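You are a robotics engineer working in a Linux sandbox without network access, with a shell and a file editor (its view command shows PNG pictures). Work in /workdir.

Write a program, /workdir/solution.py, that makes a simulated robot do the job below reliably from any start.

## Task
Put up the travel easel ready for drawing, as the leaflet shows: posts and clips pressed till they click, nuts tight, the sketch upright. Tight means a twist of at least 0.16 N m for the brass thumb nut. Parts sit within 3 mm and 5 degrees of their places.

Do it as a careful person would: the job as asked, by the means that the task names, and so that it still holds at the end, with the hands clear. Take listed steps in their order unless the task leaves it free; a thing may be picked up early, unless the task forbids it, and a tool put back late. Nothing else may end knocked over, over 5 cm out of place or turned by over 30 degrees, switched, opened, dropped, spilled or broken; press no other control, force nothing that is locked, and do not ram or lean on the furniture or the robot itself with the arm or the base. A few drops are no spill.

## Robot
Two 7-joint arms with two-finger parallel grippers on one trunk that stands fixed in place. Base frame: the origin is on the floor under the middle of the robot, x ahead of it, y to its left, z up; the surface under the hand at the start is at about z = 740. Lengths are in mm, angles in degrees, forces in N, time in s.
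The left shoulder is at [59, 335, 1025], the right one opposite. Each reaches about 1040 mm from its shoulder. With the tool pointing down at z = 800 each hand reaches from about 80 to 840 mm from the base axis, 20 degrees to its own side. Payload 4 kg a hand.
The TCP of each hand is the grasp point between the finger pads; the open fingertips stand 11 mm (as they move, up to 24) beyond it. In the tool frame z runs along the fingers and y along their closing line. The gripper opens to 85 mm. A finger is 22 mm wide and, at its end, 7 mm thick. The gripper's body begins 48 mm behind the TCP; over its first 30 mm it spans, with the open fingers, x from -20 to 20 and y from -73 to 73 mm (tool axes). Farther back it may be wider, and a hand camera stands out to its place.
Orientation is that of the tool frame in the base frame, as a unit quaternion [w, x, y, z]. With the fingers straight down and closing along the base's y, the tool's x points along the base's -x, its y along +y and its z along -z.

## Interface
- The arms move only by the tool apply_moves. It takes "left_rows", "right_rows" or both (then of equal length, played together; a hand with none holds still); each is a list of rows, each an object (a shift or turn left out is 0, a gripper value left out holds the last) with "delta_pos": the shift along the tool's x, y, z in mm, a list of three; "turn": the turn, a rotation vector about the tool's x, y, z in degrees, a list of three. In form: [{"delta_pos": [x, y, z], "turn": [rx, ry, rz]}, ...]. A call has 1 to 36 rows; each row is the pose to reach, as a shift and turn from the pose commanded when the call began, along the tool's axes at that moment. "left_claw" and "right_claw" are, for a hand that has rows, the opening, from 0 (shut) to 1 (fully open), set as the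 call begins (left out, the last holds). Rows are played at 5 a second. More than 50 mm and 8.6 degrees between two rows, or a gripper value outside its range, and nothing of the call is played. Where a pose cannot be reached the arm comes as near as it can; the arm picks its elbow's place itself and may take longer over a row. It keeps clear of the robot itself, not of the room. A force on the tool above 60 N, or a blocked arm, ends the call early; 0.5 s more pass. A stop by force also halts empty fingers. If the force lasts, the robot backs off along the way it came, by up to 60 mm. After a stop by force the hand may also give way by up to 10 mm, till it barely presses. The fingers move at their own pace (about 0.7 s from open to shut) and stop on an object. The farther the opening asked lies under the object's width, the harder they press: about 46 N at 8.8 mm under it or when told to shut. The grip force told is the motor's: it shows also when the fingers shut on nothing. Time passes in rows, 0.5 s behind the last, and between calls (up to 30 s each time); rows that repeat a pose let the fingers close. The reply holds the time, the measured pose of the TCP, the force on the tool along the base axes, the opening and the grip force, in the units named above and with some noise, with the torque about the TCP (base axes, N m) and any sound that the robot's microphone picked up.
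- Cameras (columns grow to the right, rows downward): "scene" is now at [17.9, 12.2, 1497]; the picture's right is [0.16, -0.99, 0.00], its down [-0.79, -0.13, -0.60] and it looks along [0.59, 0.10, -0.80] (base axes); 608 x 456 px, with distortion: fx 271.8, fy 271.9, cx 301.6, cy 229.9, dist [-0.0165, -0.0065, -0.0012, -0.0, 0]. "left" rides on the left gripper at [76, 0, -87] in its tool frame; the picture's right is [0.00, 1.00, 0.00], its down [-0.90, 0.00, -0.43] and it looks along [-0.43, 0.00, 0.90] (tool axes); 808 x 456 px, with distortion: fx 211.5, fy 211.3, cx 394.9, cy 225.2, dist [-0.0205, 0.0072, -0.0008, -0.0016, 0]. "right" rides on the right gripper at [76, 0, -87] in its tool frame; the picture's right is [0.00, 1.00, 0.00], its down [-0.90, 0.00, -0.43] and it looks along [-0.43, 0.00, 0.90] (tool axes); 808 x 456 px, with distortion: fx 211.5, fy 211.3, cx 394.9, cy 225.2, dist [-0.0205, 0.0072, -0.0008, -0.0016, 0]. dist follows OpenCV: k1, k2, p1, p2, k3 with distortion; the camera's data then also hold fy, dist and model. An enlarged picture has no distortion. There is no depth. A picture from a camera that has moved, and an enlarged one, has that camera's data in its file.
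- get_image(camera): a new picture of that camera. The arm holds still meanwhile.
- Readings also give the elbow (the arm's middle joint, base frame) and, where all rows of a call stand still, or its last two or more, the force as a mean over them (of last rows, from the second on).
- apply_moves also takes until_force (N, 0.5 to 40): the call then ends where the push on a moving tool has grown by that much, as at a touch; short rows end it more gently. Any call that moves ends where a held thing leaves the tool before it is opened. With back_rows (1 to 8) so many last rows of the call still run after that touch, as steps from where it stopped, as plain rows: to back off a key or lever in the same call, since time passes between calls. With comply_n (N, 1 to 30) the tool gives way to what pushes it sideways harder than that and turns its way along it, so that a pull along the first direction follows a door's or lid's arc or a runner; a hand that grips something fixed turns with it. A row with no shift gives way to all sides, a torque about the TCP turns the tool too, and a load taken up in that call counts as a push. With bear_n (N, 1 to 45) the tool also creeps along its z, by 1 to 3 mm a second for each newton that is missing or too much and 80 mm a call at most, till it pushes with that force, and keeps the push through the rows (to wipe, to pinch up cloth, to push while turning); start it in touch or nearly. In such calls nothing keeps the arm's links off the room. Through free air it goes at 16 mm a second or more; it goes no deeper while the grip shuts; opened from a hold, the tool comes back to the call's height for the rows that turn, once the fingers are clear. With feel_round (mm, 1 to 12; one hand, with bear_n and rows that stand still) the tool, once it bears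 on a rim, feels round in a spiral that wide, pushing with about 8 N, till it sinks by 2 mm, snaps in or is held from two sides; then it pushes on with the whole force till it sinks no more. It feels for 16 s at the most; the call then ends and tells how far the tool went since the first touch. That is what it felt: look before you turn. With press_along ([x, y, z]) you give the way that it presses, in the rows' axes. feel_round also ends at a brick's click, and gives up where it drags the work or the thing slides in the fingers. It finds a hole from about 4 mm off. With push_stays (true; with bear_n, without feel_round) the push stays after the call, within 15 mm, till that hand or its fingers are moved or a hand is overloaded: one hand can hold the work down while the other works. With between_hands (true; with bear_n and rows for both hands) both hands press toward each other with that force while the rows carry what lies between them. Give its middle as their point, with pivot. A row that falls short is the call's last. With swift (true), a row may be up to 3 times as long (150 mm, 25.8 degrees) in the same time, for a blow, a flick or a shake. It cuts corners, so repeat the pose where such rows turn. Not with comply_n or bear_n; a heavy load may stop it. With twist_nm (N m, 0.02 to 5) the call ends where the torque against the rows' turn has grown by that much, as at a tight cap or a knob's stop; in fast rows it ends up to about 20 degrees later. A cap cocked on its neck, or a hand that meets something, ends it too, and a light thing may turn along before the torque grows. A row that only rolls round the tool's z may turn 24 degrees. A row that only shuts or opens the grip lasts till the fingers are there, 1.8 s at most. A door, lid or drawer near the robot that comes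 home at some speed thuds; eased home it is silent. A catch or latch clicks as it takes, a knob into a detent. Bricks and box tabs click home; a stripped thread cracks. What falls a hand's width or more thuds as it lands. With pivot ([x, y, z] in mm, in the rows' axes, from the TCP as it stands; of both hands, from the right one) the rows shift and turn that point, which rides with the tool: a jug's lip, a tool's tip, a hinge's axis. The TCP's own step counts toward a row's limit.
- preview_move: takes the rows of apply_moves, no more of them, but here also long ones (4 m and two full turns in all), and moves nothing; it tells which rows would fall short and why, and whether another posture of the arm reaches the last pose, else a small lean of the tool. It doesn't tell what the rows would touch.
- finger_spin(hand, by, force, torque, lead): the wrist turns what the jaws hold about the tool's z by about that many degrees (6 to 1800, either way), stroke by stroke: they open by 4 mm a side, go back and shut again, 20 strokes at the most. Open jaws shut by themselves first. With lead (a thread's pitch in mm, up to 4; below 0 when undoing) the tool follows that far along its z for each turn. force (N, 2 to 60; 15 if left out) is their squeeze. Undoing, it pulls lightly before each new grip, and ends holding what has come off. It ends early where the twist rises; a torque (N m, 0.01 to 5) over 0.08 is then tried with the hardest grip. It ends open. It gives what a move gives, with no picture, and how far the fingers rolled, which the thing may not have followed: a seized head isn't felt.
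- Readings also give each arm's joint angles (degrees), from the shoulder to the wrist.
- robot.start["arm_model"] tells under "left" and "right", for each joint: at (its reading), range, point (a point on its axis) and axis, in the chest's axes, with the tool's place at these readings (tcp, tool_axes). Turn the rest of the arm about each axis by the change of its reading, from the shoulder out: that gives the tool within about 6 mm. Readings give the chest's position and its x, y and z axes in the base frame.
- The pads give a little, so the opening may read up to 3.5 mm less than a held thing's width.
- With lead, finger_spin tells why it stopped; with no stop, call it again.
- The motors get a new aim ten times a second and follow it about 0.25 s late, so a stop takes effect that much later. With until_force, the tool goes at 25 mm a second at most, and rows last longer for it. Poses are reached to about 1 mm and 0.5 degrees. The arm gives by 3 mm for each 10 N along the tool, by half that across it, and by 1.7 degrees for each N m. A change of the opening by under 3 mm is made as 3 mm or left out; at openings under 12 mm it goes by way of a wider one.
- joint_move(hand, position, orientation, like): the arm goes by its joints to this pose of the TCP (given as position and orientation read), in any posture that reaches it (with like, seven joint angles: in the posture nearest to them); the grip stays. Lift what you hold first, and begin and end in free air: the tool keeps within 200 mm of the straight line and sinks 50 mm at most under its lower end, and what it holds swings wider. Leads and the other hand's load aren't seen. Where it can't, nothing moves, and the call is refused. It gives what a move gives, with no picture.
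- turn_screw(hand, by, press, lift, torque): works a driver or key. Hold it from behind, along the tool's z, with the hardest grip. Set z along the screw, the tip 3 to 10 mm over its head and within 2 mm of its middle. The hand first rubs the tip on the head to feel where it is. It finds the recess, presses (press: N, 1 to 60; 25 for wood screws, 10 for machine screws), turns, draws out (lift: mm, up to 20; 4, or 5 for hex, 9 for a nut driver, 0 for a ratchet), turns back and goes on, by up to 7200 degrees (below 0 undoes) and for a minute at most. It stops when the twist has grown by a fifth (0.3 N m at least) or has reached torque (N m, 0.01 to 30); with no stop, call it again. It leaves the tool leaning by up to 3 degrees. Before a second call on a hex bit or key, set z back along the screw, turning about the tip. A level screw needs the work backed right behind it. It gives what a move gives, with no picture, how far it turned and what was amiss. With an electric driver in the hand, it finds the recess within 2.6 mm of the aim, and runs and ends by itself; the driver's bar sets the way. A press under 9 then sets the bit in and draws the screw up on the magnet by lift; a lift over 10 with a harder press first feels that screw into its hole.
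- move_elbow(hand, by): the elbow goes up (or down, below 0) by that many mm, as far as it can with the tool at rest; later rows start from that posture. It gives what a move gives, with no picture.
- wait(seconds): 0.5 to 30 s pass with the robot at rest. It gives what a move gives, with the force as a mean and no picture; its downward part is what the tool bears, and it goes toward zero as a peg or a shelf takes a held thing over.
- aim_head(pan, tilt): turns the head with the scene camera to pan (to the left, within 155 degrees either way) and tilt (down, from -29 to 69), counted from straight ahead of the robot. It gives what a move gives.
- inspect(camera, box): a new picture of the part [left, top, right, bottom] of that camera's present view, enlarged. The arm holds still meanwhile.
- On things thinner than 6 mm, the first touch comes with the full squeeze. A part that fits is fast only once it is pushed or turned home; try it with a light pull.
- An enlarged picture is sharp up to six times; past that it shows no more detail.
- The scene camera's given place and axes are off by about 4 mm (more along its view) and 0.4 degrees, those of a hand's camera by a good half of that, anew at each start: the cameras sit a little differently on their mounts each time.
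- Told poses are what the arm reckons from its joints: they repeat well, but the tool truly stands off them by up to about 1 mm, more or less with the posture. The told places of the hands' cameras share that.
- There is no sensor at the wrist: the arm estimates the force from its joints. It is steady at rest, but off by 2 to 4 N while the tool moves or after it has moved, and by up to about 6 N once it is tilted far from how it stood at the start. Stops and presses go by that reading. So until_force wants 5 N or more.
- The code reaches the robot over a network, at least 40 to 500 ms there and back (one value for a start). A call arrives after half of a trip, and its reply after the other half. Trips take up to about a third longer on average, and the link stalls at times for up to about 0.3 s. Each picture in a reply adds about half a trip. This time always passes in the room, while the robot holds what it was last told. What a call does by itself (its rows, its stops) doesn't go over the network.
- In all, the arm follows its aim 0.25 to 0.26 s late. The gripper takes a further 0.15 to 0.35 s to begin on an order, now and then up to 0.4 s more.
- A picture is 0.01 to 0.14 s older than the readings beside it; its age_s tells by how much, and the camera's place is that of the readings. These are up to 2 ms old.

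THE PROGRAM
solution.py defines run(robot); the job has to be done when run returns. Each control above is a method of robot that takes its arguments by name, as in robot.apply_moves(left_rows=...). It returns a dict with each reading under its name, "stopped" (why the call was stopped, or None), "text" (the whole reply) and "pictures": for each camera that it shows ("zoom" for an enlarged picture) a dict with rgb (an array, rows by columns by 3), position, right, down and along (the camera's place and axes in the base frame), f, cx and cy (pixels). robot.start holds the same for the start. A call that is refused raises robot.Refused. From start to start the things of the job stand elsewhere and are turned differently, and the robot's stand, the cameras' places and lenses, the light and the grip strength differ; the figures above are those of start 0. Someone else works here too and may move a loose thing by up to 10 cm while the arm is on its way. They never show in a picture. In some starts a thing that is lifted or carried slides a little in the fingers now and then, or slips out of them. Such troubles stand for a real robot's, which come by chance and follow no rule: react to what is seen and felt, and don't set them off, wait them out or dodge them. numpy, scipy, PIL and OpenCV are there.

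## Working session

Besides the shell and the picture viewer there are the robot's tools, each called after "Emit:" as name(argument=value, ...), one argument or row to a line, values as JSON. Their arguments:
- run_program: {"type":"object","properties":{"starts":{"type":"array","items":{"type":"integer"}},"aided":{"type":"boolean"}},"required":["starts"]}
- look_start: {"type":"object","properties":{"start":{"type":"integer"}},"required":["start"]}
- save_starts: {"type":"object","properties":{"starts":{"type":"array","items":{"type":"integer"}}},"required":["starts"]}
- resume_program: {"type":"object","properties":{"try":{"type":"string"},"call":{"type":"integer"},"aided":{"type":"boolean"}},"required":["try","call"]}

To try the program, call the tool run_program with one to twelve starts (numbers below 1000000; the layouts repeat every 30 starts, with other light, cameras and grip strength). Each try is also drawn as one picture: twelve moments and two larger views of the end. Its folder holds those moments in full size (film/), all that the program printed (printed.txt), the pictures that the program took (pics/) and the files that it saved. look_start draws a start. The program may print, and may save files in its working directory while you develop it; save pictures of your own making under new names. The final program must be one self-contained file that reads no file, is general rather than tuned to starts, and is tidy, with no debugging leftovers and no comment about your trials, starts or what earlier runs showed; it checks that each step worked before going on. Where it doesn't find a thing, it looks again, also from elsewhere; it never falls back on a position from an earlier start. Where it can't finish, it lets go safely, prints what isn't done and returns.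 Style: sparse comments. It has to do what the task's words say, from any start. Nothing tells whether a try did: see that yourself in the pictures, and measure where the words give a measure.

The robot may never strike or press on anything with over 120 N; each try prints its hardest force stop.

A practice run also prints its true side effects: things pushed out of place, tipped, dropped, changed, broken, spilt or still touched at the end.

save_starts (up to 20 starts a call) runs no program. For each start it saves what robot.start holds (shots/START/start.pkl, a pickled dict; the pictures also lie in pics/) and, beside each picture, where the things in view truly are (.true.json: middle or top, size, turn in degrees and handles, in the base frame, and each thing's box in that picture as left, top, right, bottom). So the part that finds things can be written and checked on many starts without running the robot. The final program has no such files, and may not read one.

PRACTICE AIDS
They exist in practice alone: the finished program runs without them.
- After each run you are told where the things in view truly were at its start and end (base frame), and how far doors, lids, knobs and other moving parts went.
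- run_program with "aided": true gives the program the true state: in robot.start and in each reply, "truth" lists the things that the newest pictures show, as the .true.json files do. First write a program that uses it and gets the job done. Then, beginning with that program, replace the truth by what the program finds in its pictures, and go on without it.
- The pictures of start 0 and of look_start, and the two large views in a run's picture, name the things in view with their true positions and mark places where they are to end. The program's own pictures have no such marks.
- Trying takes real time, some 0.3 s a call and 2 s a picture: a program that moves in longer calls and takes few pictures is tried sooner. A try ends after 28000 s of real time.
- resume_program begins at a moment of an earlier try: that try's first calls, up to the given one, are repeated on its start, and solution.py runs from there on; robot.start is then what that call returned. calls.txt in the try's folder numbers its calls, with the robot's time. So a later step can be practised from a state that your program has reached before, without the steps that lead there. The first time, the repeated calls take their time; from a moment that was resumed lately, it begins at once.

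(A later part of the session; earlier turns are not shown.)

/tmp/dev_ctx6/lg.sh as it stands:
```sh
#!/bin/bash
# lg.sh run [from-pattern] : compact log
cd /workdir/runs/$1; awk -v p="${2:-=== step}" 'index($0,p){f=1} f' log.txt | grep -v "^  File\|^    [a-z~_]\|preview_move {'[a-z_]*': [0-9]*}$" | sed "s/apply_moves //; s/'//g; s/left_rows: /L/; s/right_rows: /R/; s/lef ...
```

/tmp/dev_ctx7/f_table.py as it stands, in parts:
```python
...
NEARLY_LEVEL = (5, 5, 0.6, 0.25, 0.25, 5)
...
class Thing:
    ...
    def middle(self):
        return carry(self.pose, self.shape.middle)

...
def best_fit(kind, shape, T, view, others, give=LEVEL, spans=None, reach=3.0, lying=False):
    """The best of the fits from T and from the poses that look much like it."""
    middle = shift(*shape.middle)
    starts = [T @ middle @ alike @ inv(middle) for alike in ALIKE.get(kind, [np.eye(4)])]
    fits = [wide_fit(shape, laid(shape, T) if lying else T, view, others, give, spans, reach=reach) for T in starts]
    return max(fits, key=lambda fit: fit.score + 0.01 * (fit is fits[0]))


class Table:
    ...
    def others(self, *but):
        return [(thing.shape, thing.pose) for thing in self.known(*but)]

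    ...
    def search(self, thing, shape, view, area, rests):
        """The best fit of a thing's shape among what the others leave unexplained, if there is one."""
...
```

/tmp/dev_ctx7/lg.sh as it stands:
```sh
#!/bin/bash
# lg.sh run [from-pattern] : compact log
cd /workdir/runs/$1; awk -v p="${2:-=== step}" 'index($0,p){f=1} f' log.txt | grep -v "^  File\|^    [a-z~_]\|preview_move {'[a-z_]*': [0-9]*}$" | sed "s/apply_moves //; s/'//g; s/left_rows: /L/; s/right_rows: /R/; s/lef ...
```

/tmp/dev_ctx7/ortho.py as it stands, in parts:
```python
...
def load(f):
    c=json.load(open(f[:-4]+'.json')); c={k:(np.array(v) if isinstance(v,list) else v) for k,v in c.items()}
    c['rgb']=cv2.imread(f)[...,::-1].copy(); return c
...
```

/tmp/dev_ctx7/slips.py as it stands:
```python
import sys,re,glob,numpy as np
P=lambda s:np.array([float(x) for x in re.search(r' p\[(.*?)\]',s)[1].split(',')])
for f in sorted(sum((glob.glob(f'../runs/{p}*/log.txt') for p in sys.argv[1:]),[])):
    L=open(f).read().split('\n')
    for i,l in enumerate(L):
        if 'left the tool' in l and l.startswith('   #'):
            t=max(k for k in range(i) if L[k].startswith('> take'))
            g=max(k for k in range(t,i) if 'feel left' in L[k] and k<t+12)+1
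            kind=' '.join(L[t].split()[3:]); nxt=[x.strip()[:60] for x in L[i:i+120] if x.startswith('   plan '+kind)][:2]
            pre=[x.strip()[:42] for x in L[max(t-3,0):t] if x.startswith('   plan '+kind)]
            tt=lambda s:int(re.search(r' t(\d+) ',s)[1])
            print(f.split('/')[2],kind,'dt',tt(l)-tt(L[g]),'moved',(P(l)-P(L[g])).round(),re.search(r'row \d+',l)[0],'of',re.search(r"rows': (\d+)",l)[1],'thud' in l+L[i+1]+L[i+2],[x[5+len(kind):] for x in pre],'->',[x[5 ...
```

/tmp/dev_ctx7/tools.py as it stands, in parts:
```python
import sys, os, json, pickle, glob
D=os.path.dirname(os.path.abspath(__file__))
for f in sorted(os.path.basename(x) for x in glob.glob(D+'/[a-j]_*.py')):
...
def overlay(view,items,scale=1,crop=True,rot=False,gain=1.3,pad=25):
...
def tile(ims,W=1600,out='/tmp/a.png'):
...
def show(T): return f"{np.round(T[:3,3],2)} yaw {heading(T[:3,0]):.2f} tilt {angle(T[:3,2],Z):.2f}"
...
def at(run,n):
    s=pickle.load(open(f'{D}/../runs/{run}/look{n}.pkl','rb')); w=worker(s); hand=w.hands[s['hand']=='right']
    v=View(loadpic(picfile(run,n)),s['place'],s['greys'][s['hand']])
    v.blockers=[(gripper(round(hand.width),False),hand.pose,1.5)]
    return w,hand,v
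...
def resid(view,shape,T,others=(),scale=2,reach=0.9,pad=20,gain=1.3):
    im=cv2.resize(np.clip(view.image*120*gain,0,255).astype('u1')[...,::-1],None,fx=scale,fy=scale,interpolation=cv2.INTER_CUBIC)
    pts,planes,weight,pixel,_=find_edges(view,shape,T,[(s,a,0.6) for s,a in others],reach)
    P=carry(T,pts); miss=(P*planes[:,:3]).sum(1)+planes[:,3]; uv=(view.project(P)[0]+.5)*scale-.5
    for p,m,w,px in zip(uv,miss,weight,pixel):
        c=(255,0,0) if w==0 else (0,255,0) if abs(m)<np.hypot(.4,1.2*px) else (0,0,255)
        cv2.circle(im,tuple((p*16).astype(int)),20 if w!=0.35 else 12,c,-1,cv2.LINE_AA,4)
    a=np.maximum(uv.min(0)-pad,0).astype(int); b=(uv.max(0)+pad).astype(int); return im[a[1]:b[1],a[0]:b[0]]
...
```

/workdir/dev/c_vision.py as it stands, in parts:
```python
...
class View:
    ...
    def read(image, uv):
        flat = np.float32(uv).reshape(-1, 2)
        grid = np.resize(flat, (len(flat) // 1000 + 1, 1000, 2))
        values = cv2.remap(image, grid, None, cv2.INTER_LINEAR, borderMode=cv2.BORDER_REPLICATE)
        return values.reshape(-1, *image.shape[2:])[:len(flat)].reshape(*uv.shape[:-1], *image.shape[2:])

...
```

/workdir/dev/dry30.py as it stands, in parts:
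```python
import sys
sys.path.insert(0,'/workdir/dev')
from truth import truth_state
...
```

Emit:
run_program(
  starts=[22,23,26,28,29,57,85,37],
)

```text
start 22: the program ran to its end; ended at 1368 s after 519 calls; force stops 0; side effects: none; picture: runs/025_start22/film.png
truly, at the start (base frame, mm): travel easel base middle [422.0, 62.0, 751.0], turned -94.0 degrees; easel cross rail middle [386.0, 279.0, 746.0], turned -2.0 degrees; sloping easel arm middle [357.0, -149.0, 762.0], turned -89.0 degrees; sloping easel arm middle [419.0, -203.0, 762.0], turned -91.0 degrees; easel ledge middle [371.0, 348.0, 752.0], turned -1.0 degrees; notched plywood board middle [481.0, 484.0, 824.0], turned 11.0 degrees; spiral drawing pad middle [490.0, 431.0, 820.0], turned 11.0 degrees; green drafting pencil middle [256.0, 57.0, 756.0], turned -98.0 degrees; blue gum eraser middle [226.0, -195.0, 753.0], turned 102.0 degrees; sealed sepia bottle middle [597.0, -214.0, 776.0], turned -172.0 degrees; short easel post middle [501.0, -325.0, 750.0], turned 27.0 degrees; short easel post middle [350.0, -348.0, 750.0], turned -9.0 degrees; tall easel post middle [439.0, -257.0, 804.0], turned -4.0 degrees; tall easel post middle [487.0, -260.0, 804.0], turned -94.0 degrees; brass thumb nut middle [320.0, -250.0, 746.0], turned -82.0 degrees; brass thumb nut middle [589.0, -116.0, 746.0], turned 104.0 degrees
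truly, at the end (base frame, mm): travel easel base middle [416.0, 64.0, 751.0], turned -93.0 degrees; easel cross rail middle [486.0, 96.0, 798.0], turned -93.0 degrees; sloping easel arm middle [417.0, 215.0, 845.0], turned -93.0 degrees; sloping easel arm middle [406.0, -15.0, 845.0], turned -93.0 degrees; easel ledge middle [343.0, 104.0, 820.0], turned -93.0 degrees; notched plywood board middle [439.0, 98.0, 850.0], turned -93.0 degrees; spiral drawing pad middle [430.0, 99.0, 859.0], turned -93.0 degrees; green drafting pencil middle [329.0, 103.0, 824.0], turned -93.0 degrees; blue gum eraser middle [394.0, -77.0, 763.0], turned -3.0 degrees; sealed sepia bottle middle [344.0, -73.0, 784.0], turned 168.0 degrees; short easel post middle [356.0, 218.0, 774.0], turned -93.0 degrees; short easel post middle [345.0, -12.0, 774.0], turned -93.0 degrees; tall easel post middle [492.0, 211.0, 806.0], turned -93.0 degrees; tall easel post middle [481.0, -19.0, 806.0], turned -93.0 degrees; brass thumb nut middle [334.0, -11.0, 832.0], turned 171.0 degrees; brass thumb nut middle [345.0, 218.0, 832.0], turned 112.0 degrees
The easel is ready.
on easel: 17, calls 519, real 1597 s

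start 23: the program ran to its end; ended at 1581 s after 616 calls; force stops 0; side effects: none; picture: runs/025_start23/film.png
truly, at the start (base frame, mm): travel easel base middle [462.0, 106.0, 751.0], turned -88.0 degrees; easel cross rail middle [471.0, 327.0, 746.0], turned 0.0 degrees; sloping easel arm middle [338.0, -260.0, 762.0], turned -178.0 degrees; sloping easel arm middle [450.0, -130.0, 762.0], turned 84.0 degrees; easel ledge middle [524.0, 397.0, 752.0], turned -1.0 degrees; notched plywood board middle [569.0, 522.0, 824.0], turned -9.0 degrees; spiral drawing pad middle [560.0, 469.0, 820.0], turned -9.0 degrees; green drafting pencil middle [325.0, 123.0, 756.0], turned -92.0 degrees; blue gum eraser middle [286.0, -98.0, 753.0], turned 71.0 degrees; sealed sepia bottle middle [702.0, -186.0, 776.0], turned 3.0 degrees; short easel post middle [686.0, -269.0, 750.0], turned -116.0 degrees; short easel post middle [585.0, 185.0, 750.0], turned -91.0 degrees; tall easel post middle [446.0, -233.0, 804.0], turned -23.0 degrees; tall easel post middle [490.0, -252.0, 804.0], turned -113.0 degrees; brass thumb nut middle [591.0, 0.0, 746.0], turned 40.0 degrees; brass thumb nut middle [286.0, 237.0, 746.0], turned 161.0 degrees
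truly, at the end (base frame, mm): travel easel base middle [456.0, 106.0, 751.0], turned -87.0 degrees; easel cross rail middle [523.0, 146.0, 798.0], turned -87.0 degrees; sloping easel arm middle [454.0, 27.0, 845.0], turned -87.0 degrees; sloping easel arm middle [440.0, 256.0, 845.0], turned -86.0 degrees; easel ledge middle [379.0, 137.0, 820.0], turned -87.0 degrees; notched plywood board middle [475.0, 142.0, 850.0], turned -87.0 degrees; spiral drawing pad middle [466.0, 141.0, 859.0], turned -87.0 degrees; green drafting pencil middle [365.0, 136.0, 824.0], turned -87.0 degrees; blue gum eraser middle [450.0, -36.0, 763.0], turned 4.0 degrees; sealed sepia bottle middle [399.0, -39.0, 784.0], turned 143.0 degrees; short easel post middle [393.0, 23.0, 774.0], turned -87.0 degrees; short easel post middle [379.0, 252.0, 774.0], turned -86.0 degrees; tall easel post middle [515.0, 261.0, 806.0], turned -87.0 degrees; tall easel post middle [529.0, 31.0, 806.0], turned -87.0 degrees; brass thumb nut middle [383.0, 22.0, 832.0], turned 176.0 degrees; brass thumb nut middle [369.0, 252.0, 832.0], turned -115.0 degrees
the board: the board slipped out
the left clip: it is not in its place
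the right clip: the easel is not where it was
the right clip: the easel is not where it was
the bottle: the bottle slipped out
The easel is ready.
on easel: 17, calls 616, real 1826 s

start 26: the program ran to its end; ended at 1408 s after 537 calls; force stops 0; side effects: none; picture: runs/025_start26/film.png
truly, at the start (base frame, mm): travel easel base middle [412.0, -5.0, 751.0], turned -90.0 degrees; easel cross rail middle [538.0, 104.0, 746.0], turned 90.0 degrees; sloping easel arm middle [417.0, -198.0, 762.0], turned -90.0 degrees; sloping easel arm middle [361.0, -240.0, 762.0], turned -92.0 degrees; easel ledge middle [362.0, 263.0, 752.0], turned 0.0 degrees; notched plywood board middle [521.0, 438.0, 824.0], turned 17.0 degrees; spiral drawing pad middle [536.0, 386.0, 820.0], turned 17.0 degrees; green drafting pencil middle [269.0, 58.0, 756.0], turned -109.0 degrees; blue gum eraser middle [278.0, -114.0, 753.0], turned 21.0 degrees; sealed sepia bottle middle [529.0, -457.0, 776.0], turned 61.0 degrees; short easel post middle [555.0, -197.0, 750.0], turned -20.0 degrees; short easel post middle [248.0, -394.0, 750.0], turned -93.0 degrees; tall easel post middle [405.0, -296.0, 804.0], turned 0.0 degrees; tall easel post middle [453.0, -296.0, 804.0], turned -90.0 degrees; brass thumb nut middle [275.0, -180.0, 746.0], turned 129.0 degrees; brass thumb nut middle [223.0, -264.0, 746.0], turned -10.0 degrees
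truly, at the end (base frame, mm): travel easel base middle [407.0, -5.0, 751.0], turned -90.0 degrees; easel cross rail middle [475.0, 31.0, 798.0], turned 90.0 degrees; sloping easel arm middle [399.0, 146.0, 845.0], turned -90.0 degrees; sloping easel arm middle [401.0, -84.0, 845.0], turned -90.0 degrees; easel ledge middle [332.0, 30.0, 820.0], turned -90.0 degrees; notched plywood board middle [428.0, 30.0, 850.0], turned -90.0 degrees; spiral drawing pad middle [419.0, 32.0, 859.0], turned -90.0 degrees; green drafting pencil middle [317.0, 25.0, 824.0], turned -90.0 degrees; blue gum eraser middle [393.0, -147.0, 763.0], turned -180.0 degrees; sealed sepia bottle middle [342.0, -146.0, 784.0], turned 165.0 degrees; short easel post middle [339.0, -85.0, 774.0], turned -90.0 degrees; tall easel post middle [475.0, -84.0, 806.0], turned -90.0 degrees; tall easel post middle [474.0, 146.0, 806.0], turned -89.0 degrees; brass thumb nut middle [328.0, 145.0, 832.0], turned 69.0 degrees; brass thumb nut middle [329.0, -85.0, 832.0], turned -110.0 degrees; black board clip middle [478.0, 95.0, 883.0], turned -90.0 degrees
The easel is ready.
on easel: 17, calls 537, real 1619 s

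start 28: the program ran to its end; ended at 1194 s after 449 calls; force stops 0; side effects: none; picture: runs/025_start28/film.png
truly, at the start (base frame, mm): travel easel base middle [600.0, 158.0, 751.0], turned -95.0 degrees; easel cross rail middle [612.0, 374.0, 746.0], turned 2.0 degrees; sloping easel arm middle [535.0, -46.0, 762.0], turned -89.0 degrees; sloping easel arm middle [629.0, -103.0, 762.0], turned -95.0 degrees; easel ledge middle [523.0, 436.0, 752.0], turned -180.0 degrees; notched plywood board middle [616.0, 580.0, 824.0], turned -19.0 degrees; spiral drawing pad middle [597.0, 530.0, 820.0], turned -19.0 degrees; green drafting pencil middle [430.0, 202.0, 756.0], turned -85.0 degrees; blue gum eraser middle [740.0, -293.0, 753.0], turned 150.0 degrees; sealed sepia bottle middle [791.0, -229.0, 776.0], turned 42.0 degrees; short easel post middle [391.0, -104.0, 750.0], turned -99.0 degrees; short easel post middle [431.0, 63.0, 750.0], turned 177.0 degrees; tall easel post middle [560.0, -176.0, 804.0], turned -4.0 degrees; tall easel post middle [607.0, -179.0, 804.0], turned -94.0 degrees; brass thumb nut middle [376.0, -310.0, 746.0], turned -97.0 degrees; brass thumb nut middle [557.0, -242.0, 746.0], turned 155.0 degrees
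truly, at the end (base frame, mm): travel easel base middle [603.0, 155.0, 751.0], turned -97.0 degrees; easel cross rail middle [675.0, 182.0, 798.0], turned -98.0 degrees; sloping easel arm middle [616.0, 306.0, 845.0], turned -97.0 degrees; sloping easel arm middle [586.0, 78.0, 845.0], turned -97.0 degrees; easel ledge middle [534.0, 200.0, 820.0], turned -97.0 degrees; notched plywood board middle [629.0, 187.0, 850.0], turned -97.0 degrees; spiral drawing pad middle [620.0, 189.0, 859.0], turned -97.0 degrees; green drafting pencil middle [519.0, 202.0, 824.0], turned -97.0 degrees; blue gum eraser middle [570.0, 17.0, 763.0], turned 173.0 degrees; sealed sepia bottle middle [520.0, 24.0, 784.0], turned 102.0 degrees; short easel post middle [555.0, 314.0, 774.0], turned -97.0 degrees; short easel post middle [526.0, 86.0, 774.0], turned -98.0 degrees; tall easel post middle [690.0, 296.0, 806.0], turned -98.0 degrees; tall easel post middle [660.0, 68.0, 806.0], turned -97.0 degrees; brass thumb nut middle [515.0, 87.0, 832.0], turned -59.0 degrees; brass thumb nut middle [545.0, 315.0, 832.0], turned 120.0 degrees
The easel is ready.
on easel: 17, calls 449, real 1583 s

start 29: the program ran to its end; ended at 1468 s after 509 calls; force stops 0; side effects: none; picture: runs/025_start29/film.png
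truly, at the start (base frame, mm): travel easel base middle [489.0, 14.0, 751.0], turned -101.0 degrees; easel cross rail middle [470.0, 225.0, 746.0], turned 0.0 degrees; sloping easel arm middle [509.0, -191.0, 762.0], turned -89.0 degrees; sloping easel arm middle [647.0, -260.0, 762.0], turned -85.0 degrees; easel ledge middle [445.0, 301.0, 752.0], turned 9.0 degrees; notched plywood board middle [503.0, 468.0, 824.0], turned -20.0 degrees; spiral drawing pad middle [483.0, 418.0, 820.0], turned -20.0 degrees; green drafting pencil middle [312.0, -1.0, 756.0], turned -80.0 degrees; blue gum eraser middle [716.0, -331.0, 753.0], turned 155.0 degrees; sealed sepia bottle middle [564.0, -434.0, 776.0], turned 167.0 degrees; short easel post middle [333.0, -422.0, 750.0], turned -12.0 degrees; short easel post middle [491.0, -241.0, 750.0], turned -145.0 degrees; tall easel post middle [500.0, -338.0, 804.0], turned -10.0 degrees; tall easel post middle [547.0, -346.0, 804.0], turned -100.0 degrees; brass thumb nut middle [392.0, -331.0, 746.0], turned 172.0 degrees; brass thumb nut middle [516.0, -492.0, 746.0], turned -38.0 degrees
truly, at the end (base frame, mm): travel easel base middle [483.0, 17.0, 751.0], turned -101.0 degrees; easel cross rail middle [557.0, 39.0, 798.0], turned -101.0 degrees; sloping easel arm middle [462.0, -59.0, 845.0], turned -101.0 degrees; sloping easel arm middle [505.0, 167.0, 845.0], turned -101.0 degrees; easel ledge middle [417.0, 67.0, 820.0], turned -101.0 degrees; notched plywood board middle [511.0, 48.0, 850.0], turned -101.0 degrees; spiral drawing pad middle [502.0, 49.0, 859.0], turned -101.0 degrees; green drafting pencil middle [402.0, 66.0, 824.0], turned -101.0 degrees; blue gum eraser middle [442.0, -118.0, 763.0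], turned -11.0 degrees; sealed sepia bottle middle [392.0, -108.0, 784.0], turned -75.0 degrees; short easel post middle [445.0, 178.0, 774.0], turned -101.0 degrees; short easel post middle [402.0, -48.0, 774.0], turned -101.0 degrees; tall easel post middle [535.0, -73.0, 806.0], turned -101.0 degrees; tall easel post middle [579.0, 153.0, 806.0], turned -101.0 degrees; brass thumb nut middle [392.0, -45.0, 832.0], turned 160.0 degrees; brass thumb nut middle [435.0, 180.0, 832.0], turned 8.0 degrees
the right nut: the nut cannot be gripped
the right clip: the clip did not come between the fingers
the right clip: it is not in its place
The easel is ready.
on easel: 17, calls 509, real 1603 s

start 57: the program ran to its end; ended at 1273 s after 473 calls; force stops 0; side effects: none; picture: runs/025_start57/film.png
truly, at the start (base frame, mm): travel easel base middle [521.0, 166.0, 751.0], turned -88.0 degrees; easel cross rail middle [535.0, 366.0, 746.0], turned 0.0 degrees; sloping easel arm middle [329.0, -58.0, 762.0], turned 178.0 degrees; sloping easel arm middle [537.0, -100.0, 762.0], turned -93.0 degrees; easel ledge middle [526.0, 445.0, 752.0], turned 2.0 degrees; notched plywood board middle [549.0, 594.0, 824.0], turned -23.0 degrees; spiral drawing pad middle [527.0, 544.0, 820.0], turned -23.0 degrees; green drafting pencil middle [336.0, 142.0, 756.0], turned -98.0 degrees; blue gum eraser middle [664.0, 69.0, 753.0], turned -106.0 degrees; sealed sepia bottle middle [720.0, -299.0, 776.0], turned 140.0 degrees; short easel post middle [390.0, -121.0, 750.0], turned -79.0 degrees; short easel post middle [564.0, -324.0, 750.0], turned 155.0 degrees; tall easel post middle [497.0, -179.0, 804.0], turned 10.0 degrees; tall easel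 post middle [544.0, -171.0, 804.0], turned -80.0 degrees; brass thumb nut middle [628.0, -46.0, 746.0], turned 105.0 degrees; brass thumb nut middle [344.0, 343.0, 746.0], turned 19.0 degrees
truly, at the end (base frame, mm): travel easel base middle [515.0, 167.0, 751.0], turned -88.0 degrees; easel cross rail middle [583.0, 204.0, 798.0], turned -88.0 degrees; sloping easel arm middle [504.0, 318.0, 845.0], turned -89.0 degrees; sloping easel arm middle [511.0, 88.0, 845.0], turned -88.0 degrees; easel ledge middle [440.0, 201.0, 820.0], turned -88.0 degrees; notched plywood board middle [536.0, 203.0, 850.0], turned -88.0 degrees; spiral drawing pad middle [527.0, 204.0, 859.0], turned -88.0 degrees; green drafting pencil middle [425.0, 201.0, 824.0], turned -88.0 degrees; blue gum eraser middle [505.0, 25.0, 763.0], turned -178.0 degrees; sealed sepia bottle middle [454.0, 25.0, 784.0], turned 90.0 degrees; short easel post middle [443.0, 316.0, 774.0], turned -88.0 degrees; short easel post middle [450.0, 86.0, 774.0], turned -88.0 degrees; tall easel post middle [579.0, 320.0, 806.0], turned -89.0 degrees; tall easel post middle [585.0, 90.0, 806.0], turned -88.0 degrees; brass thumb nut middle [433.0, 316.0, 832.0], turned -3.0 degrees; brass thumb nut middle [440.0, 86.0, 832.0], turned -131.0 degrees
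The easel is ready.
on easel: 17, calls 473, real 1585 s

start 85: the program ran to its end; ended at 696 s after 396 calls; force stops 0; side effects: none; picture: runs/025_start85/film.png
truly, at the start (base frame, mm): travel easel base middle [415.0, 103.0, 751.0], turned -88.0 degrees; easel cross rail middle [401.0, 341.0, 746.0], turned 5.0 degrees; sloping easel arm middle [241.0, -169.0, 762.0], turned -16.0 degrees; sloping easel arm middle [398.0, -146.0, 762.0], turned -91.0 degrees; easel ledge middle [377.0, 424.0, 752.0], turned 1.0 degrees; notched plywood board middle [405.0, 559.0, 824.0], turned -4.0 degrees; spiral drawing pad middle [400.0, 505.0, 820.0], turned -4.0 degrees; green drafting pencil middle [270.0, 149.0, 756.0], turned -92.0 degrees; blue gum eraser middle [664.0, -60.0, 753.0], turned -99.0 degrees; sealed sepia bottle middle [484.0, -304.0, 776.0], turned 89.0 degrees; short easel post middle [522.0, -93.0, 750.0], turned 24.0 degrees; short easel post middle [579.0, -192.0, 750.0], turned -112.0 degrees; tall easel post middle [384.0, -224.0, 804.0], turned 6.0 degrees; tall easel post middle [432.0, -219.0, 804.0], turned -84.0 degrees; brass thumb nut middle [220.0, 87.0, 746.0], turned 111.0 degrees; brass thumb nut middle [551.0, 48.0, 746.0], turned -162.0 degrees
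truly, at the end (base frame, mm): travel easel base middle [415.0, 102.0, 751.0], turned -88.0 degrees; easel cross rail middle [482.0, 140.0, 798.0], turned -88.0 degrees; sloping easel arm middle [411.0, 22.0, 845.0], turned -88.0 degrees; sloping easel arm middle [403.0, 253.0, 845.0], turned -88.0 degrees; easel ledge middle [377.0, 424.0, 752.0], turned 1.0 degrees; notched plywood board middle [405.0, 559.0, 824.0], turned -4.0 degrees; spiral drawing pad middle [400.0, 505.0, 820.0], turned -4.0 degrees; green drafting pencil middle [270.0, 149.0, 756.0], turned -92.0 degrees; blue gum eraser middle [664.0, -60.0, 753.0], turned -99.0 degrees; sealed sepia bottle middle [484.0, -304.0, 776.0], turned 89.0 degrees; short easel post middle [342.0, 250.0, 774.0], turned -87.0 degrees; short easel post middle [350.0, 20.0, 774.0], turned -88.0 degrees; tall easel post middle [478.0, 255.0, 806.0], turned -88.0 degrees; tall easel post middle [486.0, 26.0, 806.0], turned -88.0 degrees; brass thumb nut middle [220.0, 87.0, 746.0], turned 111.0 degrees; brass thumb nut middle [551.0, 48.0, 746.0], turned -162.0 degrees
the ledge: the ledge cannot be gripped
the ledge: the ledge cannot be gripped
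the ledge: the ledge cannot be gripped
the ledge: the ledge cannot be gripped
the ledge: the ledge cannot be gripped
the ledge: the ledge cannot be gripped
the ledge: the ledge cannot be gripped
the ledge: the ledge cannot be gripped
Not done: the ledge, the left nut, the right nut, the board, the pad, the left clip, the right clip, the eraser, the bottle, the pencil.
on easel: 7, calls 396, real 720 s

start 37: the program ran to its end; ended at 1197 s after 466 calls; force stops 0; side effects: none; picture: runs/025_start37/film.png
truly, at the start (base frame, mm): travel easel base middle [521.0, -5.0, 751.0], turned -88.0 degrees; easel cross rail middle [513.0, 221.0, 746.0], turned 7.0 degrees; sloping easel arm middle [540.0, -209.0, 762.0], turned -90.0 degrees; sloping easel arm middle [530.0, -253.0, 762.0], turned -88.0 degrees; easel ledge middle [543.0, 293.0, 752.0], turned -1.0 degrees; notched plywood board middle [504.0, 461.0, 824.0], turned -22.0 degrees; spiral drawing pad middle [482.0, 411.0, 820.0], turned -22.0 degrees; green drafting pencil middle [346.0, -18.0, 756.0], turned -100.0 degrees; blue gum eraser middle [381.0, -246.0, 753.0], turned 134.0 degrees; sealed sepia bottle middle [708.0, -420.0, 776.0], turned 12.0 degrees; short easel post middle [785.0, -236.0, 750.0], turned 175.0 degrees; short easel post middle [654.0, -108.0, 750.0], turned -143.0 degrees; tall easel post middle [506.0, -336.0, 804.0], turned 1.0 degrees; tall easel post middle [554.0, -336.0, 804.0], turned -89.0 degrees; brass thumb nut middle [391.0, -404.0, 746.0], turned -95.0 degrees; brass thumb nut middle [557.0, -433.0, 746.0], turned 54.0 degrees
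truly, at the end (base frame, mm): travel easel base middle [517.0, -2.0, 751.0], turned -87.0 degrees; easel cross rail middle [583.0, 37.0, 798.0], turned 93.0 degrees; sloping easel arm middle [514.0, -82.0, 845.0], turned -87.0 degrees; sloping easel arm middle [501.0, 148.0, 845.0], turned -87.0 degrees; easel ledge middle [440.0, 29.0, 820.0], turned -87.0 degrees; notched plywood board middle [535.0, 35.0, 850.0], turned -87.0 degrees; spiral drawing pad middle [526.0, 36.0, 859.0], turned -87.0 degrees; green drafting pencil middle [425.0, 29.0, 824.0], turned -87.0 degrees; blue gum eraser middle [510.0, -144.0, 763.0], turned 4.0 degrees; sealed sepia bottle middle [459.0, -146.0, 784.0], turned 78.0 degrees; short easel post middle [453.0, -85.0, 774.0], turned -86.0 degrees; short easel post middle [440.0, 144.0, 774.0], turned -87.0 degrees; tall easel post middle [576.0, 152.0, 806.0], turned -86.0 degrees; tall easel post middle [589.0, -77.0, 806.0], turned -87.0 degrees; brass thumb nut middle [443.0, -86.0, 832.0], turned 12.0 degrees; brass thumb nut middle [430.0, 144.0, 832.0], turned -2.0 degrees
the left short post: the short post did not come between the fingers
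the eraser: the eraser slipped out
The easel is ready.
on easel: 17, calls 466, real 1473 s
```

```bash
cd /workdir/dev; grep -h "check the\|^!" ../runs/025_start26/log.txt | tail -12; echo; ./lg.sh 025_start85 "step 7" 200 | grep -v "#" | head -40; echo; python slips.py 025; cat dry.py margin.py
```

```text
> check the left clip left
     check the left clip off 1.3 [ 1.3 -0.1  0.  -1.7 -0.  -0.2] 0.94 0.93
> check the right clip right
     check the right clip off 6.2 [-0.1  0.7  0.6 -4.9 -0.1 -0.5] 1.0 0.98
> check the right clip left
     check the right clip off 0.9 [ 0.6 -0.4  0.1 -1.5  0.2  0.1] 0.96 0.93
> check the eraser left
     check the eraser off 0.6 [ 0.5 -0.3 -0.1 -0.1 -0.1  0.1] 1.0 0.91
> check the bottle right
     check the bottle off 1.2 [-0.2  1.2  0.3 -0.1 -0.3 -0.1] 0.99 0.27
> check the pencil right
     check the pencil off 0.5 [ 0.5 -0.  -0.1 -0.  -0.1  0. ] 0.83 0.67

=== step 7 the ledge call 232 real 537
> put the ledge
   plan ledge at [377. 425. 761.] cost inf 0.0s []
   plan ledge at [377. 425. 761.] cost inf 0.2s []
> find_lost 
> survey 
> send_home left
> send_home left
   plan ledge at [378. 425. 761.] cost inf 0.1s []
   plan ledge at [378. 425. 761.] cost inf 0.3s []
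> find_lost 
> survey 
> send_home right
> send_home left
   plan ledge at [378. 426. 761.] cost inf 0.0s []
   plan ledge at [378. 426. 761.] cost inf 0.3s []
> find_lost 
> survey 
> send_home right
> send_home left
   plan ledge at [378. 425. 761.] cost inf 0.1s []
   plan ledge at [378. 425. 761.] cost inf 0.3s []
> find_lost 
> survey 
> send_home right
> send_home left
> send_home right
   plan ledge at [378. 426. 761.] cost inf 0.1s []
   plan ledge at [378. 426. 761.] cost inf 0.3s []
> find_lost 
> survey 
> send_home left
> send_home left
   plan ledge at [378. 425. 761.] cost inf 0.0s []
   plan ledge at [378. 425. 761.] cost inf 0.3s []
> find_lost 
> survey 
> send_home right
> send_home left
   plan ledge at [378. 426. 761.] cost inf 0.1s []

025_start23 board dt 2 moved [ 0.  0. 35.] row 5 of 5 False [' at [569. 521. 746.] cost 1.6 0.'] -> [' at [571. 525. 746.] cost 1.8 ']
025_start23 bottle dt 2 moved [-0.  0. 35.] row 5 of 5 False [' at [ 702. -186.  740.] cost 0.'] -> [' at [ 699. -187.  740.] cost ']
025_start37 eraser dt 10 moved [130. 104.  29.] row 2 of 2 False [' at [ 381. -245.  740.] cost 0.'] -> []
"""dry.py run_dir... : kinematic dry run of the job from a saved state0 (perfect vision, min-norm IK)."""
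import sys, time, pickle, numpy as np
exec(open('/workdir/dev/tools.py').read())
AM=pickle.load(open('/workdir/shots/0/start.pkl','rb'))['arm_model']
class Arm:
    def __init__(s,n):
        m=AM[n]; s.at,s.ax,s.pt,s.rg=(np.array(m[k],float) for k in ('at','axis','point','range'))
        s.T0=np.eye(4); s.T0[:3,:3]=np.array(m['tool_axes']).T; s.T0[:3,3]=m['tcp']; s.T0=frame(s.T0[:3,3],s.T0[:3,1],s.T0[:3,2]); s.q=s.at.copy(); s.w=85.
    def fk(s,q):
        R=Rotation.from_rotvec(unit(s.ax)*(q-s.at)[:,None],degrees=True).as_matrix(); M=shift(z=1024.6); A=[];P=[]
        for r,a,p in zip(R,s.ax,s.pt):
            A.append(M[:3,:3]@a); P.append(carry(M,p)); S=np.eye(4); S[:3,:3]=r; S[:3,3]=p-r@p; M=M@S
        T=M@s.T0; A=np.array(A); return T,np.vstack([np.cross(A,T[:3,3]-np.array(P)).T/400,A.T])
    def ik(s,q,G,n=12):
        for _ in range(n):
            T,J=s.fk(q); e=np.r_[(G-T)[:3,3]/400,np.radians(rotvec(G@inv(T)))]
            if np.abs(e).max()<5e-4: break
            free=np.ones(7)
            for _ in range(2):
                Jf=J*free; d=np.degrees(Jf.T@np.linalg.solve(Jf@Jf.T+1e-4*np.eye(6),e)); d*=min(1,10/np.abs(d).max())
                bad=(q+d<s.rg[:,0])|(q+d>s.rg[:,1])
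                if not bad.any(): break
                free[bad]=0
            q=np.clip(q+d,*s.rg.T)
        return q,max(apart(s.fk(q)[0],G))
    def play(s,rows):
        T=s.fk(s.q)[0]; q=s.q; worst=0; Q=[]
        for r in rows:
            q,e=s.ik(q,T@pose(r['delta_pos'],r['turn'])); worst=max(worst,e); Q.append(q)
        return q,worst,np.array(Q)
class Fake:
    class Refused(Exception): pass
    def __init__(s): s.arms={n:Arm(n) for n in ('left','right')}; s.n=0; s.ext=np.zeros(7); s.minj2=99; s.jm=0; s.short=0
    def reply(s,text='',stopped=None):
        r={'text':text,'stopped':stopped,'chest position':[0,0,1024.6]}
        for n,a in s.arms.items():
            T=a.fk(a.q)[0]; x,y,z,w=Rotation.from_matrix(T[:3,:3]).as_quat()
            r.update({n+'_position':T[:3,3],n+'_orientation':[w,x,y,z],n+'_width':a.w,n+'_wrist_force':[0,0,0],n+'_joint angles':a.q})
        return r
    def preview_move(s,**k):
        (n,rows),=k.items(); e=s.arms[n[:-5]].play(rows)[1]; s.short+=e>3
        return {'text':'short' if e>3 else ''}
    def apply_moves(s,**k):
        s.n+=1; n='left' if 'left_rows' in k else 'right'; a=s.arms[n]; rows=k[n+'_rows']
        assert 1<=len(rows)<=36,len(rows)
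        P=[np.eye(4)]+[pose(r['delta_pos'],r['turn']) for r in rows]
        for A,B in zip(P,P[1:]): d,t=apart(A,B); assert d<50 and t<8.6,(d,t)
        a.q,e,Q=a.play(rows); s.ext=np.maximum(s.ext,np.abs(Q).max(0)); s.minj2=min(s.minj2,Q[:,1].min())
        if n+'_claw' in k:
            w=85*k[n+'_claw']; a.w=s.between if w<s.between<a.w+1 else w
        return s.reply('heard: snap' if k.get('bear_n',0)>20 else '')
    between=-1
    def finger_spin(s,**k): s.arms[k['hand']].w=34; return s.reply('rose to the torque','twist')
    def aim_head(s,**k): return s.reply()
    def joint_move(s,hand,position,orientation,like):
        w,x,y,z=orientation; a=s.arms[hand]; s.jm+=1
        a.q=a.ik(np.array(like,float),pose(position,Rotation.from_quat([x,y,z,w]).as_rotvec(degrees=True)),60)[0]; return s.reply()
class Fit:
    def __init__(s,shape,T,*a,**k): s.pose,s.good,s.support,s.score=T,True,1,1
def best_fit(kind,shape,T,*a,**k): return Fit(shape,T)
Table.search=lambda *a:None
class V: place=shift(0,0,1500)
Hand.look=lambda s,p:V
Worker.survey=lambda s:(s.park(),_fl(s.table,V))
def _fl(s,v,*a):
    for t in s.things:
        if t.pose is None and t.last is not None: t.pose=t.last
Table.find_lost=_fl
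_take=Worker.take
def take(s,hand,thing,grip,width):
    s.rig.robot.between=width; s.legs+=1
    try: return _take(s,hand,thing,grip,width)
    finally: s.rig.robot.between=-1
Worker.take=take
_plan=Plan.__init__
def plan(s,*a,**k): _plan(s,*a,**k); PL.append(s)
Plan.__init__=plan
def dry(state,name,first=0,verbose=False,edit=None):
    global PL
    w=worker(state); f=Fake(); w.rig.robot=f; w.rig.catches=0; w.part=None; w.tried=None
    if edit: edit(w)
    for h in w.hands: h.untangle(h.home)
    f.jm=0; out=[]; t0=time.time()
    miss=[t.kind for t in w.table.things if t.pose is None]
    for seat in STEPS[first:]:
        w.legs=0; PL=[]; ok=w.put(seat)
        c=[p.cost for p in PL[:len([t for t in w.table.things if t.kind==seat.kind])+ok]]
        out.append(f"{min(c or [-1]):.0f}"+"'"*(w.legs-1)+('' if ok else 'X'))
        if verbose: print(seat.name,ok,w.legs,[h.reading('joint angles').round() for h in w.hands])
        if not ok: break
    print(name,' '.join(out),'| j',f.ext.round().astype(int),'minJ2',round(f.minj2),'jm',f.jm,'short',f.short,f'{time.time()-t0:.0f}s',miss or '',flush=True)
if __name__=='__main__':
    for r in sys.argv[1:]: dry(pickle.load(open(f'/workdir/runs/{r}/state0.pkl','rb')),r)
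from truth import *
# how far may the finished easel slide toward the robot before a late part has no grip?
for l in range(30):
    w=worker(truth_state(l)); t=w.table; out=[]
    for seat in STEPS[:12]:
        t.attach(next(x for x in t.things if x.kind==seat.kind),seat.place)
    for x in list(t.things):
        if x.kind=='clip': t.things.remove(x)
    E=w.easel.pose
    for th in t.known():
        if th.kind in ('pencil','eraser','bottle'):
            cs=[]
            for d in (0,10,20,30):
                w.easel.pose=E@shift(y=-d)
                ar=Surroundings(t,th); G=GRIPS[th.kind]
                pc=np.array([pose_cost(h,th.pose@G.poses,Z*35) for h in w.hands]).min(0)+G.costs/2
                best=np.inf
                for k in np.argsort(pc):
                    if pc[k]>=best: break
                    best=min(best,pc[k]+ar.grip_cost(th.pose@G.poses[k],G.widths[k]))
                cs.append(round(float(best),1))
            if max(cs)>2.5: out.append(f'{th.kind} {carry(inv(E),th.middle).round()} {cs}')
    print(l,out,flush=True)
```

View /workdir/runs/025_start85/film.png

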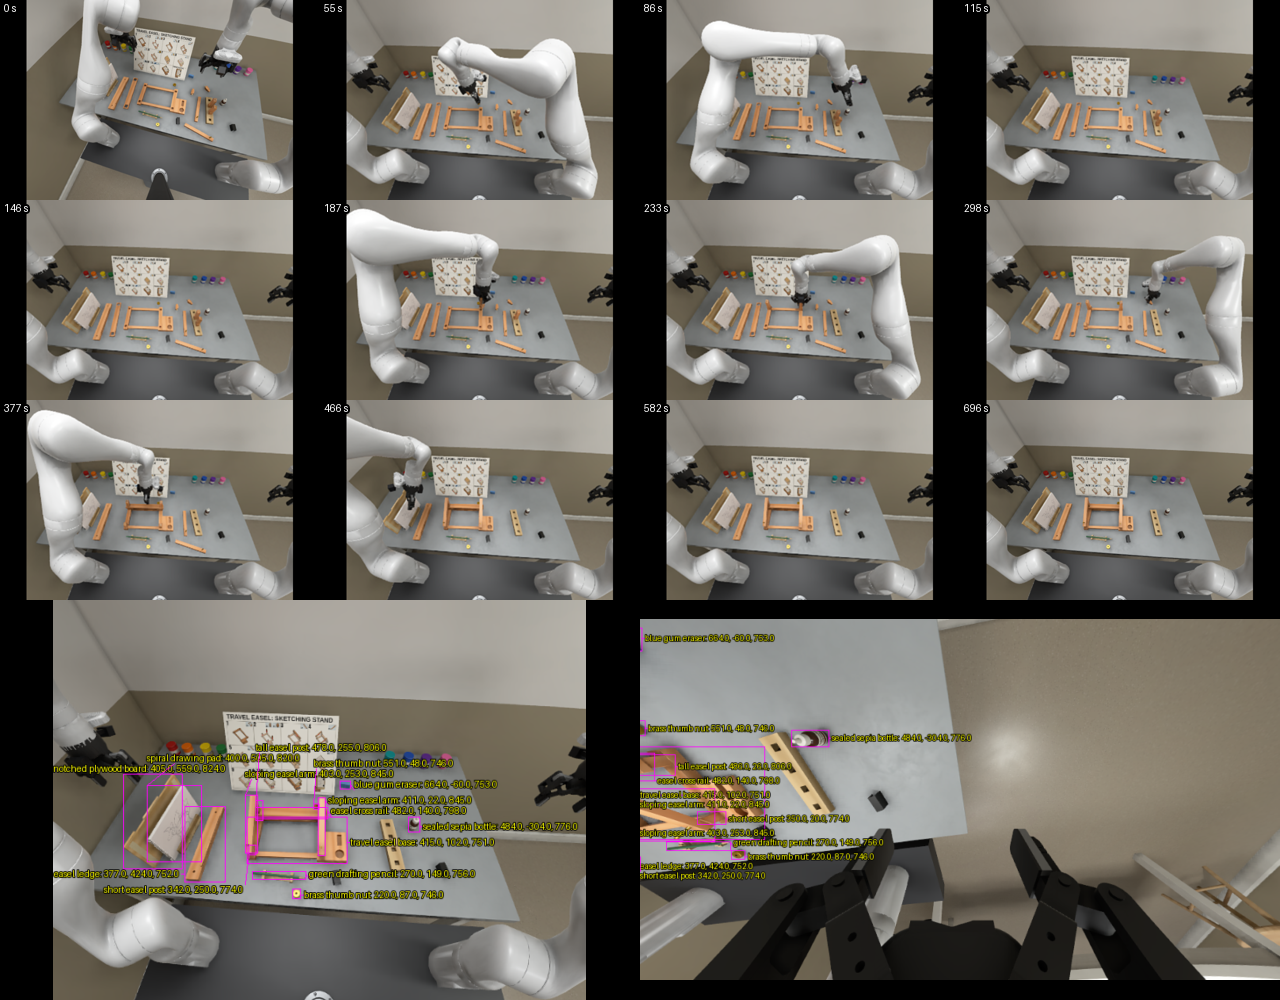

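```bash
cd /workdir/dev; grep -n "ledge" ../runs/025_start85/log.txt | head; ls ../runs/025_start85/look* | head -20; cat > /tmp/q.py <<'E'
exec(open('/workdir/dev/tools.py').read().replace("os.path.dirname(os.path.abspath(__file__))","'/workdir/dev'"))
run='025_start85'
ns=sorted(int(f.split('look')[1][:-4]) for f in glob.glob(f'/workdir/runs/{run}/look*.pkl'))
for n in ns[:14]:
    s=pickle.load(open(f'/workdir/runs/{run}/look{n}.pkl','rb'))
    print(n,[(show(T)) for k,T,*_ in s['things'] if k=='ledge' and T is not None])
E
python /tmp/q.py
```

```text
75:   ledge [377. 422. 749.] -179
407:=== step 7 the ledge call 232 real 537
408:> put the ledge
409:   plan ledge at [377. 425. 761.] cost inf 0.0s []
410:   plan ledge at [377. 425. 761.] cost inf 0.2s []
427:   plan ledge at [378. 425. 761.] cost inf 0.1s []
428:   plan ledge at [378. 425. 761.] cost inf 0.3s []
444:   plan ledge at [378. 426. 761.] cost inf 0.0s []
445:   plan ledge at [378. 426. 761.] cost inf 0.3s []
462:   plan ledge at [378. 425. 761.] cost inf 0.1s []
../runs/025_start85/look1.pkl
../runs/025_start85/look100.pkl
../runs/025_start85/look107.pkl
../runs/025_start85/look115.pkl
../runs/025_start85/look122.pkl
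../runs/025_start85/look130.pkl
../runs/025_start85/look137.pkl
../runs/025_start85/look142.pkl
../runs/025_start85/look149.pkl
../runs/025_start85/look159.pkl
../runs/025_start85/look166.pkl
../runs/025_start85/look173.pkl
../runs/025_start85/look176.pkl
../runs/025_start85/look183.pkl
../runs/025_start85/look188.pkl
../runs/025_start85/look194.pkl
../runs/025_start85/look197.pkl
../runs/025_start85/look2.pkl
../runs/025_start85/look20.pkl
../runs/025_start85/look204.pkl
1 []
2 []
20 ['[381.9  419.93 740.  ] yaw 0.99 tilt 0.00']
26 ['[377.   424.17 740.  ] yaw 0.99 tilt 0.00']
30 ['[376.89 425.02 761.4 ] yaw -179.31 tilt 169.29']
37 ['[376.89 425.02 761.4 ] yaw -179.31 tilt 169.29']
41 ['[376.89 425.02 761.4 ] yaw -179.31 tilt 169.29']
46 ['[376.89 425.02 761.4 ] yaw -179.31 tilt 169.29']
49 ['[376.89 425.02 761.4 ] yaw -179.31 tilt 169.29']
52 ['[376.89 425.02 761.4 ] yaw -179.31 tilt 169.29']
57 ['[376.89 425.02 761.4 ] yaw -179.31 tilt 169.29']
60 ['[376.89 425.02 761.4 ] yaw -179.31 tilt 169.29']
65 ['[376.89 425.02 761.4 ] yaw -179.31 tilt 169.29']
68 ['[376.89 425.02 761.4 ] yaw -179.31 tilt 169.29']
```

```bash
cd /workdir/dev; cat > /tmp/pre.py <<'E'
exec(open('/workdir/dev/tools.py').read().replace("os.path.dirname(os.path.abspath(__file__))","'/workdir/dev'"))
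def looks(run): return sorted(int(f.split('look')[1][:-4]) for f in glob.glob(f'/workdir/runs/{run}/look*.pkl'))
E
cat > /tmp/q.py <<'E'
exec(open('/tmp/pre.py').read())
w,h,v=at('025_start85',26)
t=[x for x in w.table.things if x.kind=='ledge'][0]
o=w.table.others(t)
f=best_fit('ledge',t.shape,t.pose,v,o,NEARLY_LEVEL,(21,21,0,0,0,10),3,True)
r=w.table.search(t,t.shape,v,np.add.outer(t.middle[:2],(-50,50)),t.shape.rests)
print(f.support,f.tint,show(f.pose),r.support,r.tint,show(r.pose))
tile([resid(v,t.shape,f.pose,o,3),resid(v,t.shape,r.pose,o,3),overlay(v,w.table.others(),1,False)])
E
python /tmp/q.py
```

```text
0.617008471303743 0.9864729642868042 [377.16 424.99 739.96] yaw 0.71 tilt 0.00 0.738197634854141 0.9636034369468689 [376.77 425.02 761.4 ] yaw -179.32 tilt 169.29
```

View /tmp/a.png

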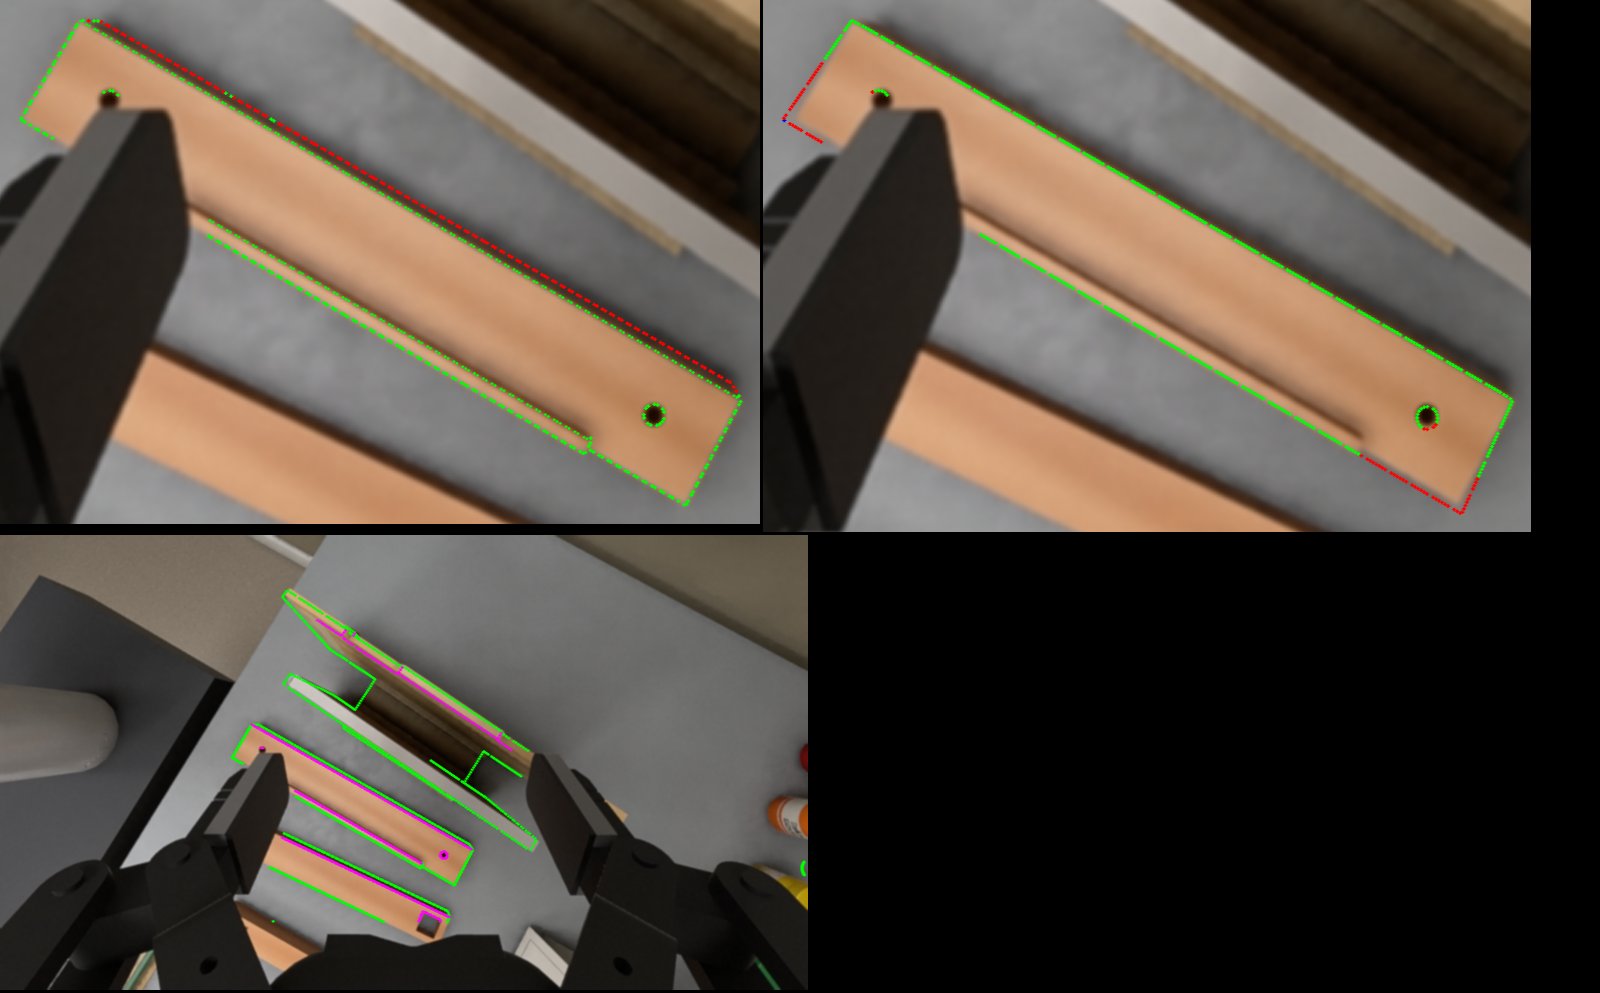

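```bash
cd /workdir/dev; grep -n "^!\|=== step" ../runs/025_start23/log.txt | tail -22; grep -n "^!\|=== step" ../runs/025_start29/log.txt | tail -14; grep -n "^!" ../runs/025_start37/log.txt; ls ../runs/025_start{23,29,37}/*fail*
```

```text
101:=== step 1 the right tall post call 61 real 288
142:=== step 2 the left short post call 81 real 317
183:=== step 3 the right short post call 100 real 349
249:=== step 4 the rail call 136 real 406
299:=== step 5 the left arm call 159 real 449
339:=== step 6 the right arm call 177 real 482
380:=== step 7 the ledge call 197 real 518
415:=== step 8 the left nut call 212 real 552
458:=== step 9 the right nut call 233 real 829
525:=== step 10 the board call 270 real 1128
536:! take: the board slipped out
579:=== step 11 the pad call 305 real 1184
631:=== step 12 the left clip call 330 real 1232
713:=== step 13 the right clip call 373 real 1353
781:! measure_easel: the easel is not where it was
783:! check: the easel is not where it was
877:! measure_easel: the easel is not where it was
879:! check: the easel is not where it was
918:=== step 14 the eraser call 544 real 1701
953:=== step 15 the bottle call 559 real 1726
967:! take: the bottle slipped out
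1011:=== step 16 the pencil call 596 real 1787
262:=== step 4 the rail call 144 real 444
300:=== step 5 the left arm call 161 real 472
340:=== step 6 the right arm call 179 real 506
375:=== step 7 the ledge call 194 real 533
415:=== step 8 the left nut call 213 real 568
459:=== step 9 the right nut call 235 real 842
516:=== step 10 the board call 273 real 1123
556:=== step 11 the pad call 293 real 1163
591:=== step 12 the left clip call 309 real 1199
697:=== step 13 the right clip call 370 real 1328
712:! take: the clip did not come between the fingers
834:=== step 14 the eraser call 457 real 1500
873:=== step 15 the bottle call 475 real 1538
908:=== step 16 the pencil call 490 real 1569
149:! take: the short post did not come between the fingers
811:! insert: the eraser slipped out
../runs/025_start23/v0409_fail_measure_easel.jpg
../runs/025_start23/v0504_fail_measure_easel.jpgls: cannot access '../runs/025_start29/*fail*': No such file or directory
ls: cannot access '../runs/025_start37/*fail*': No such file or directory
```

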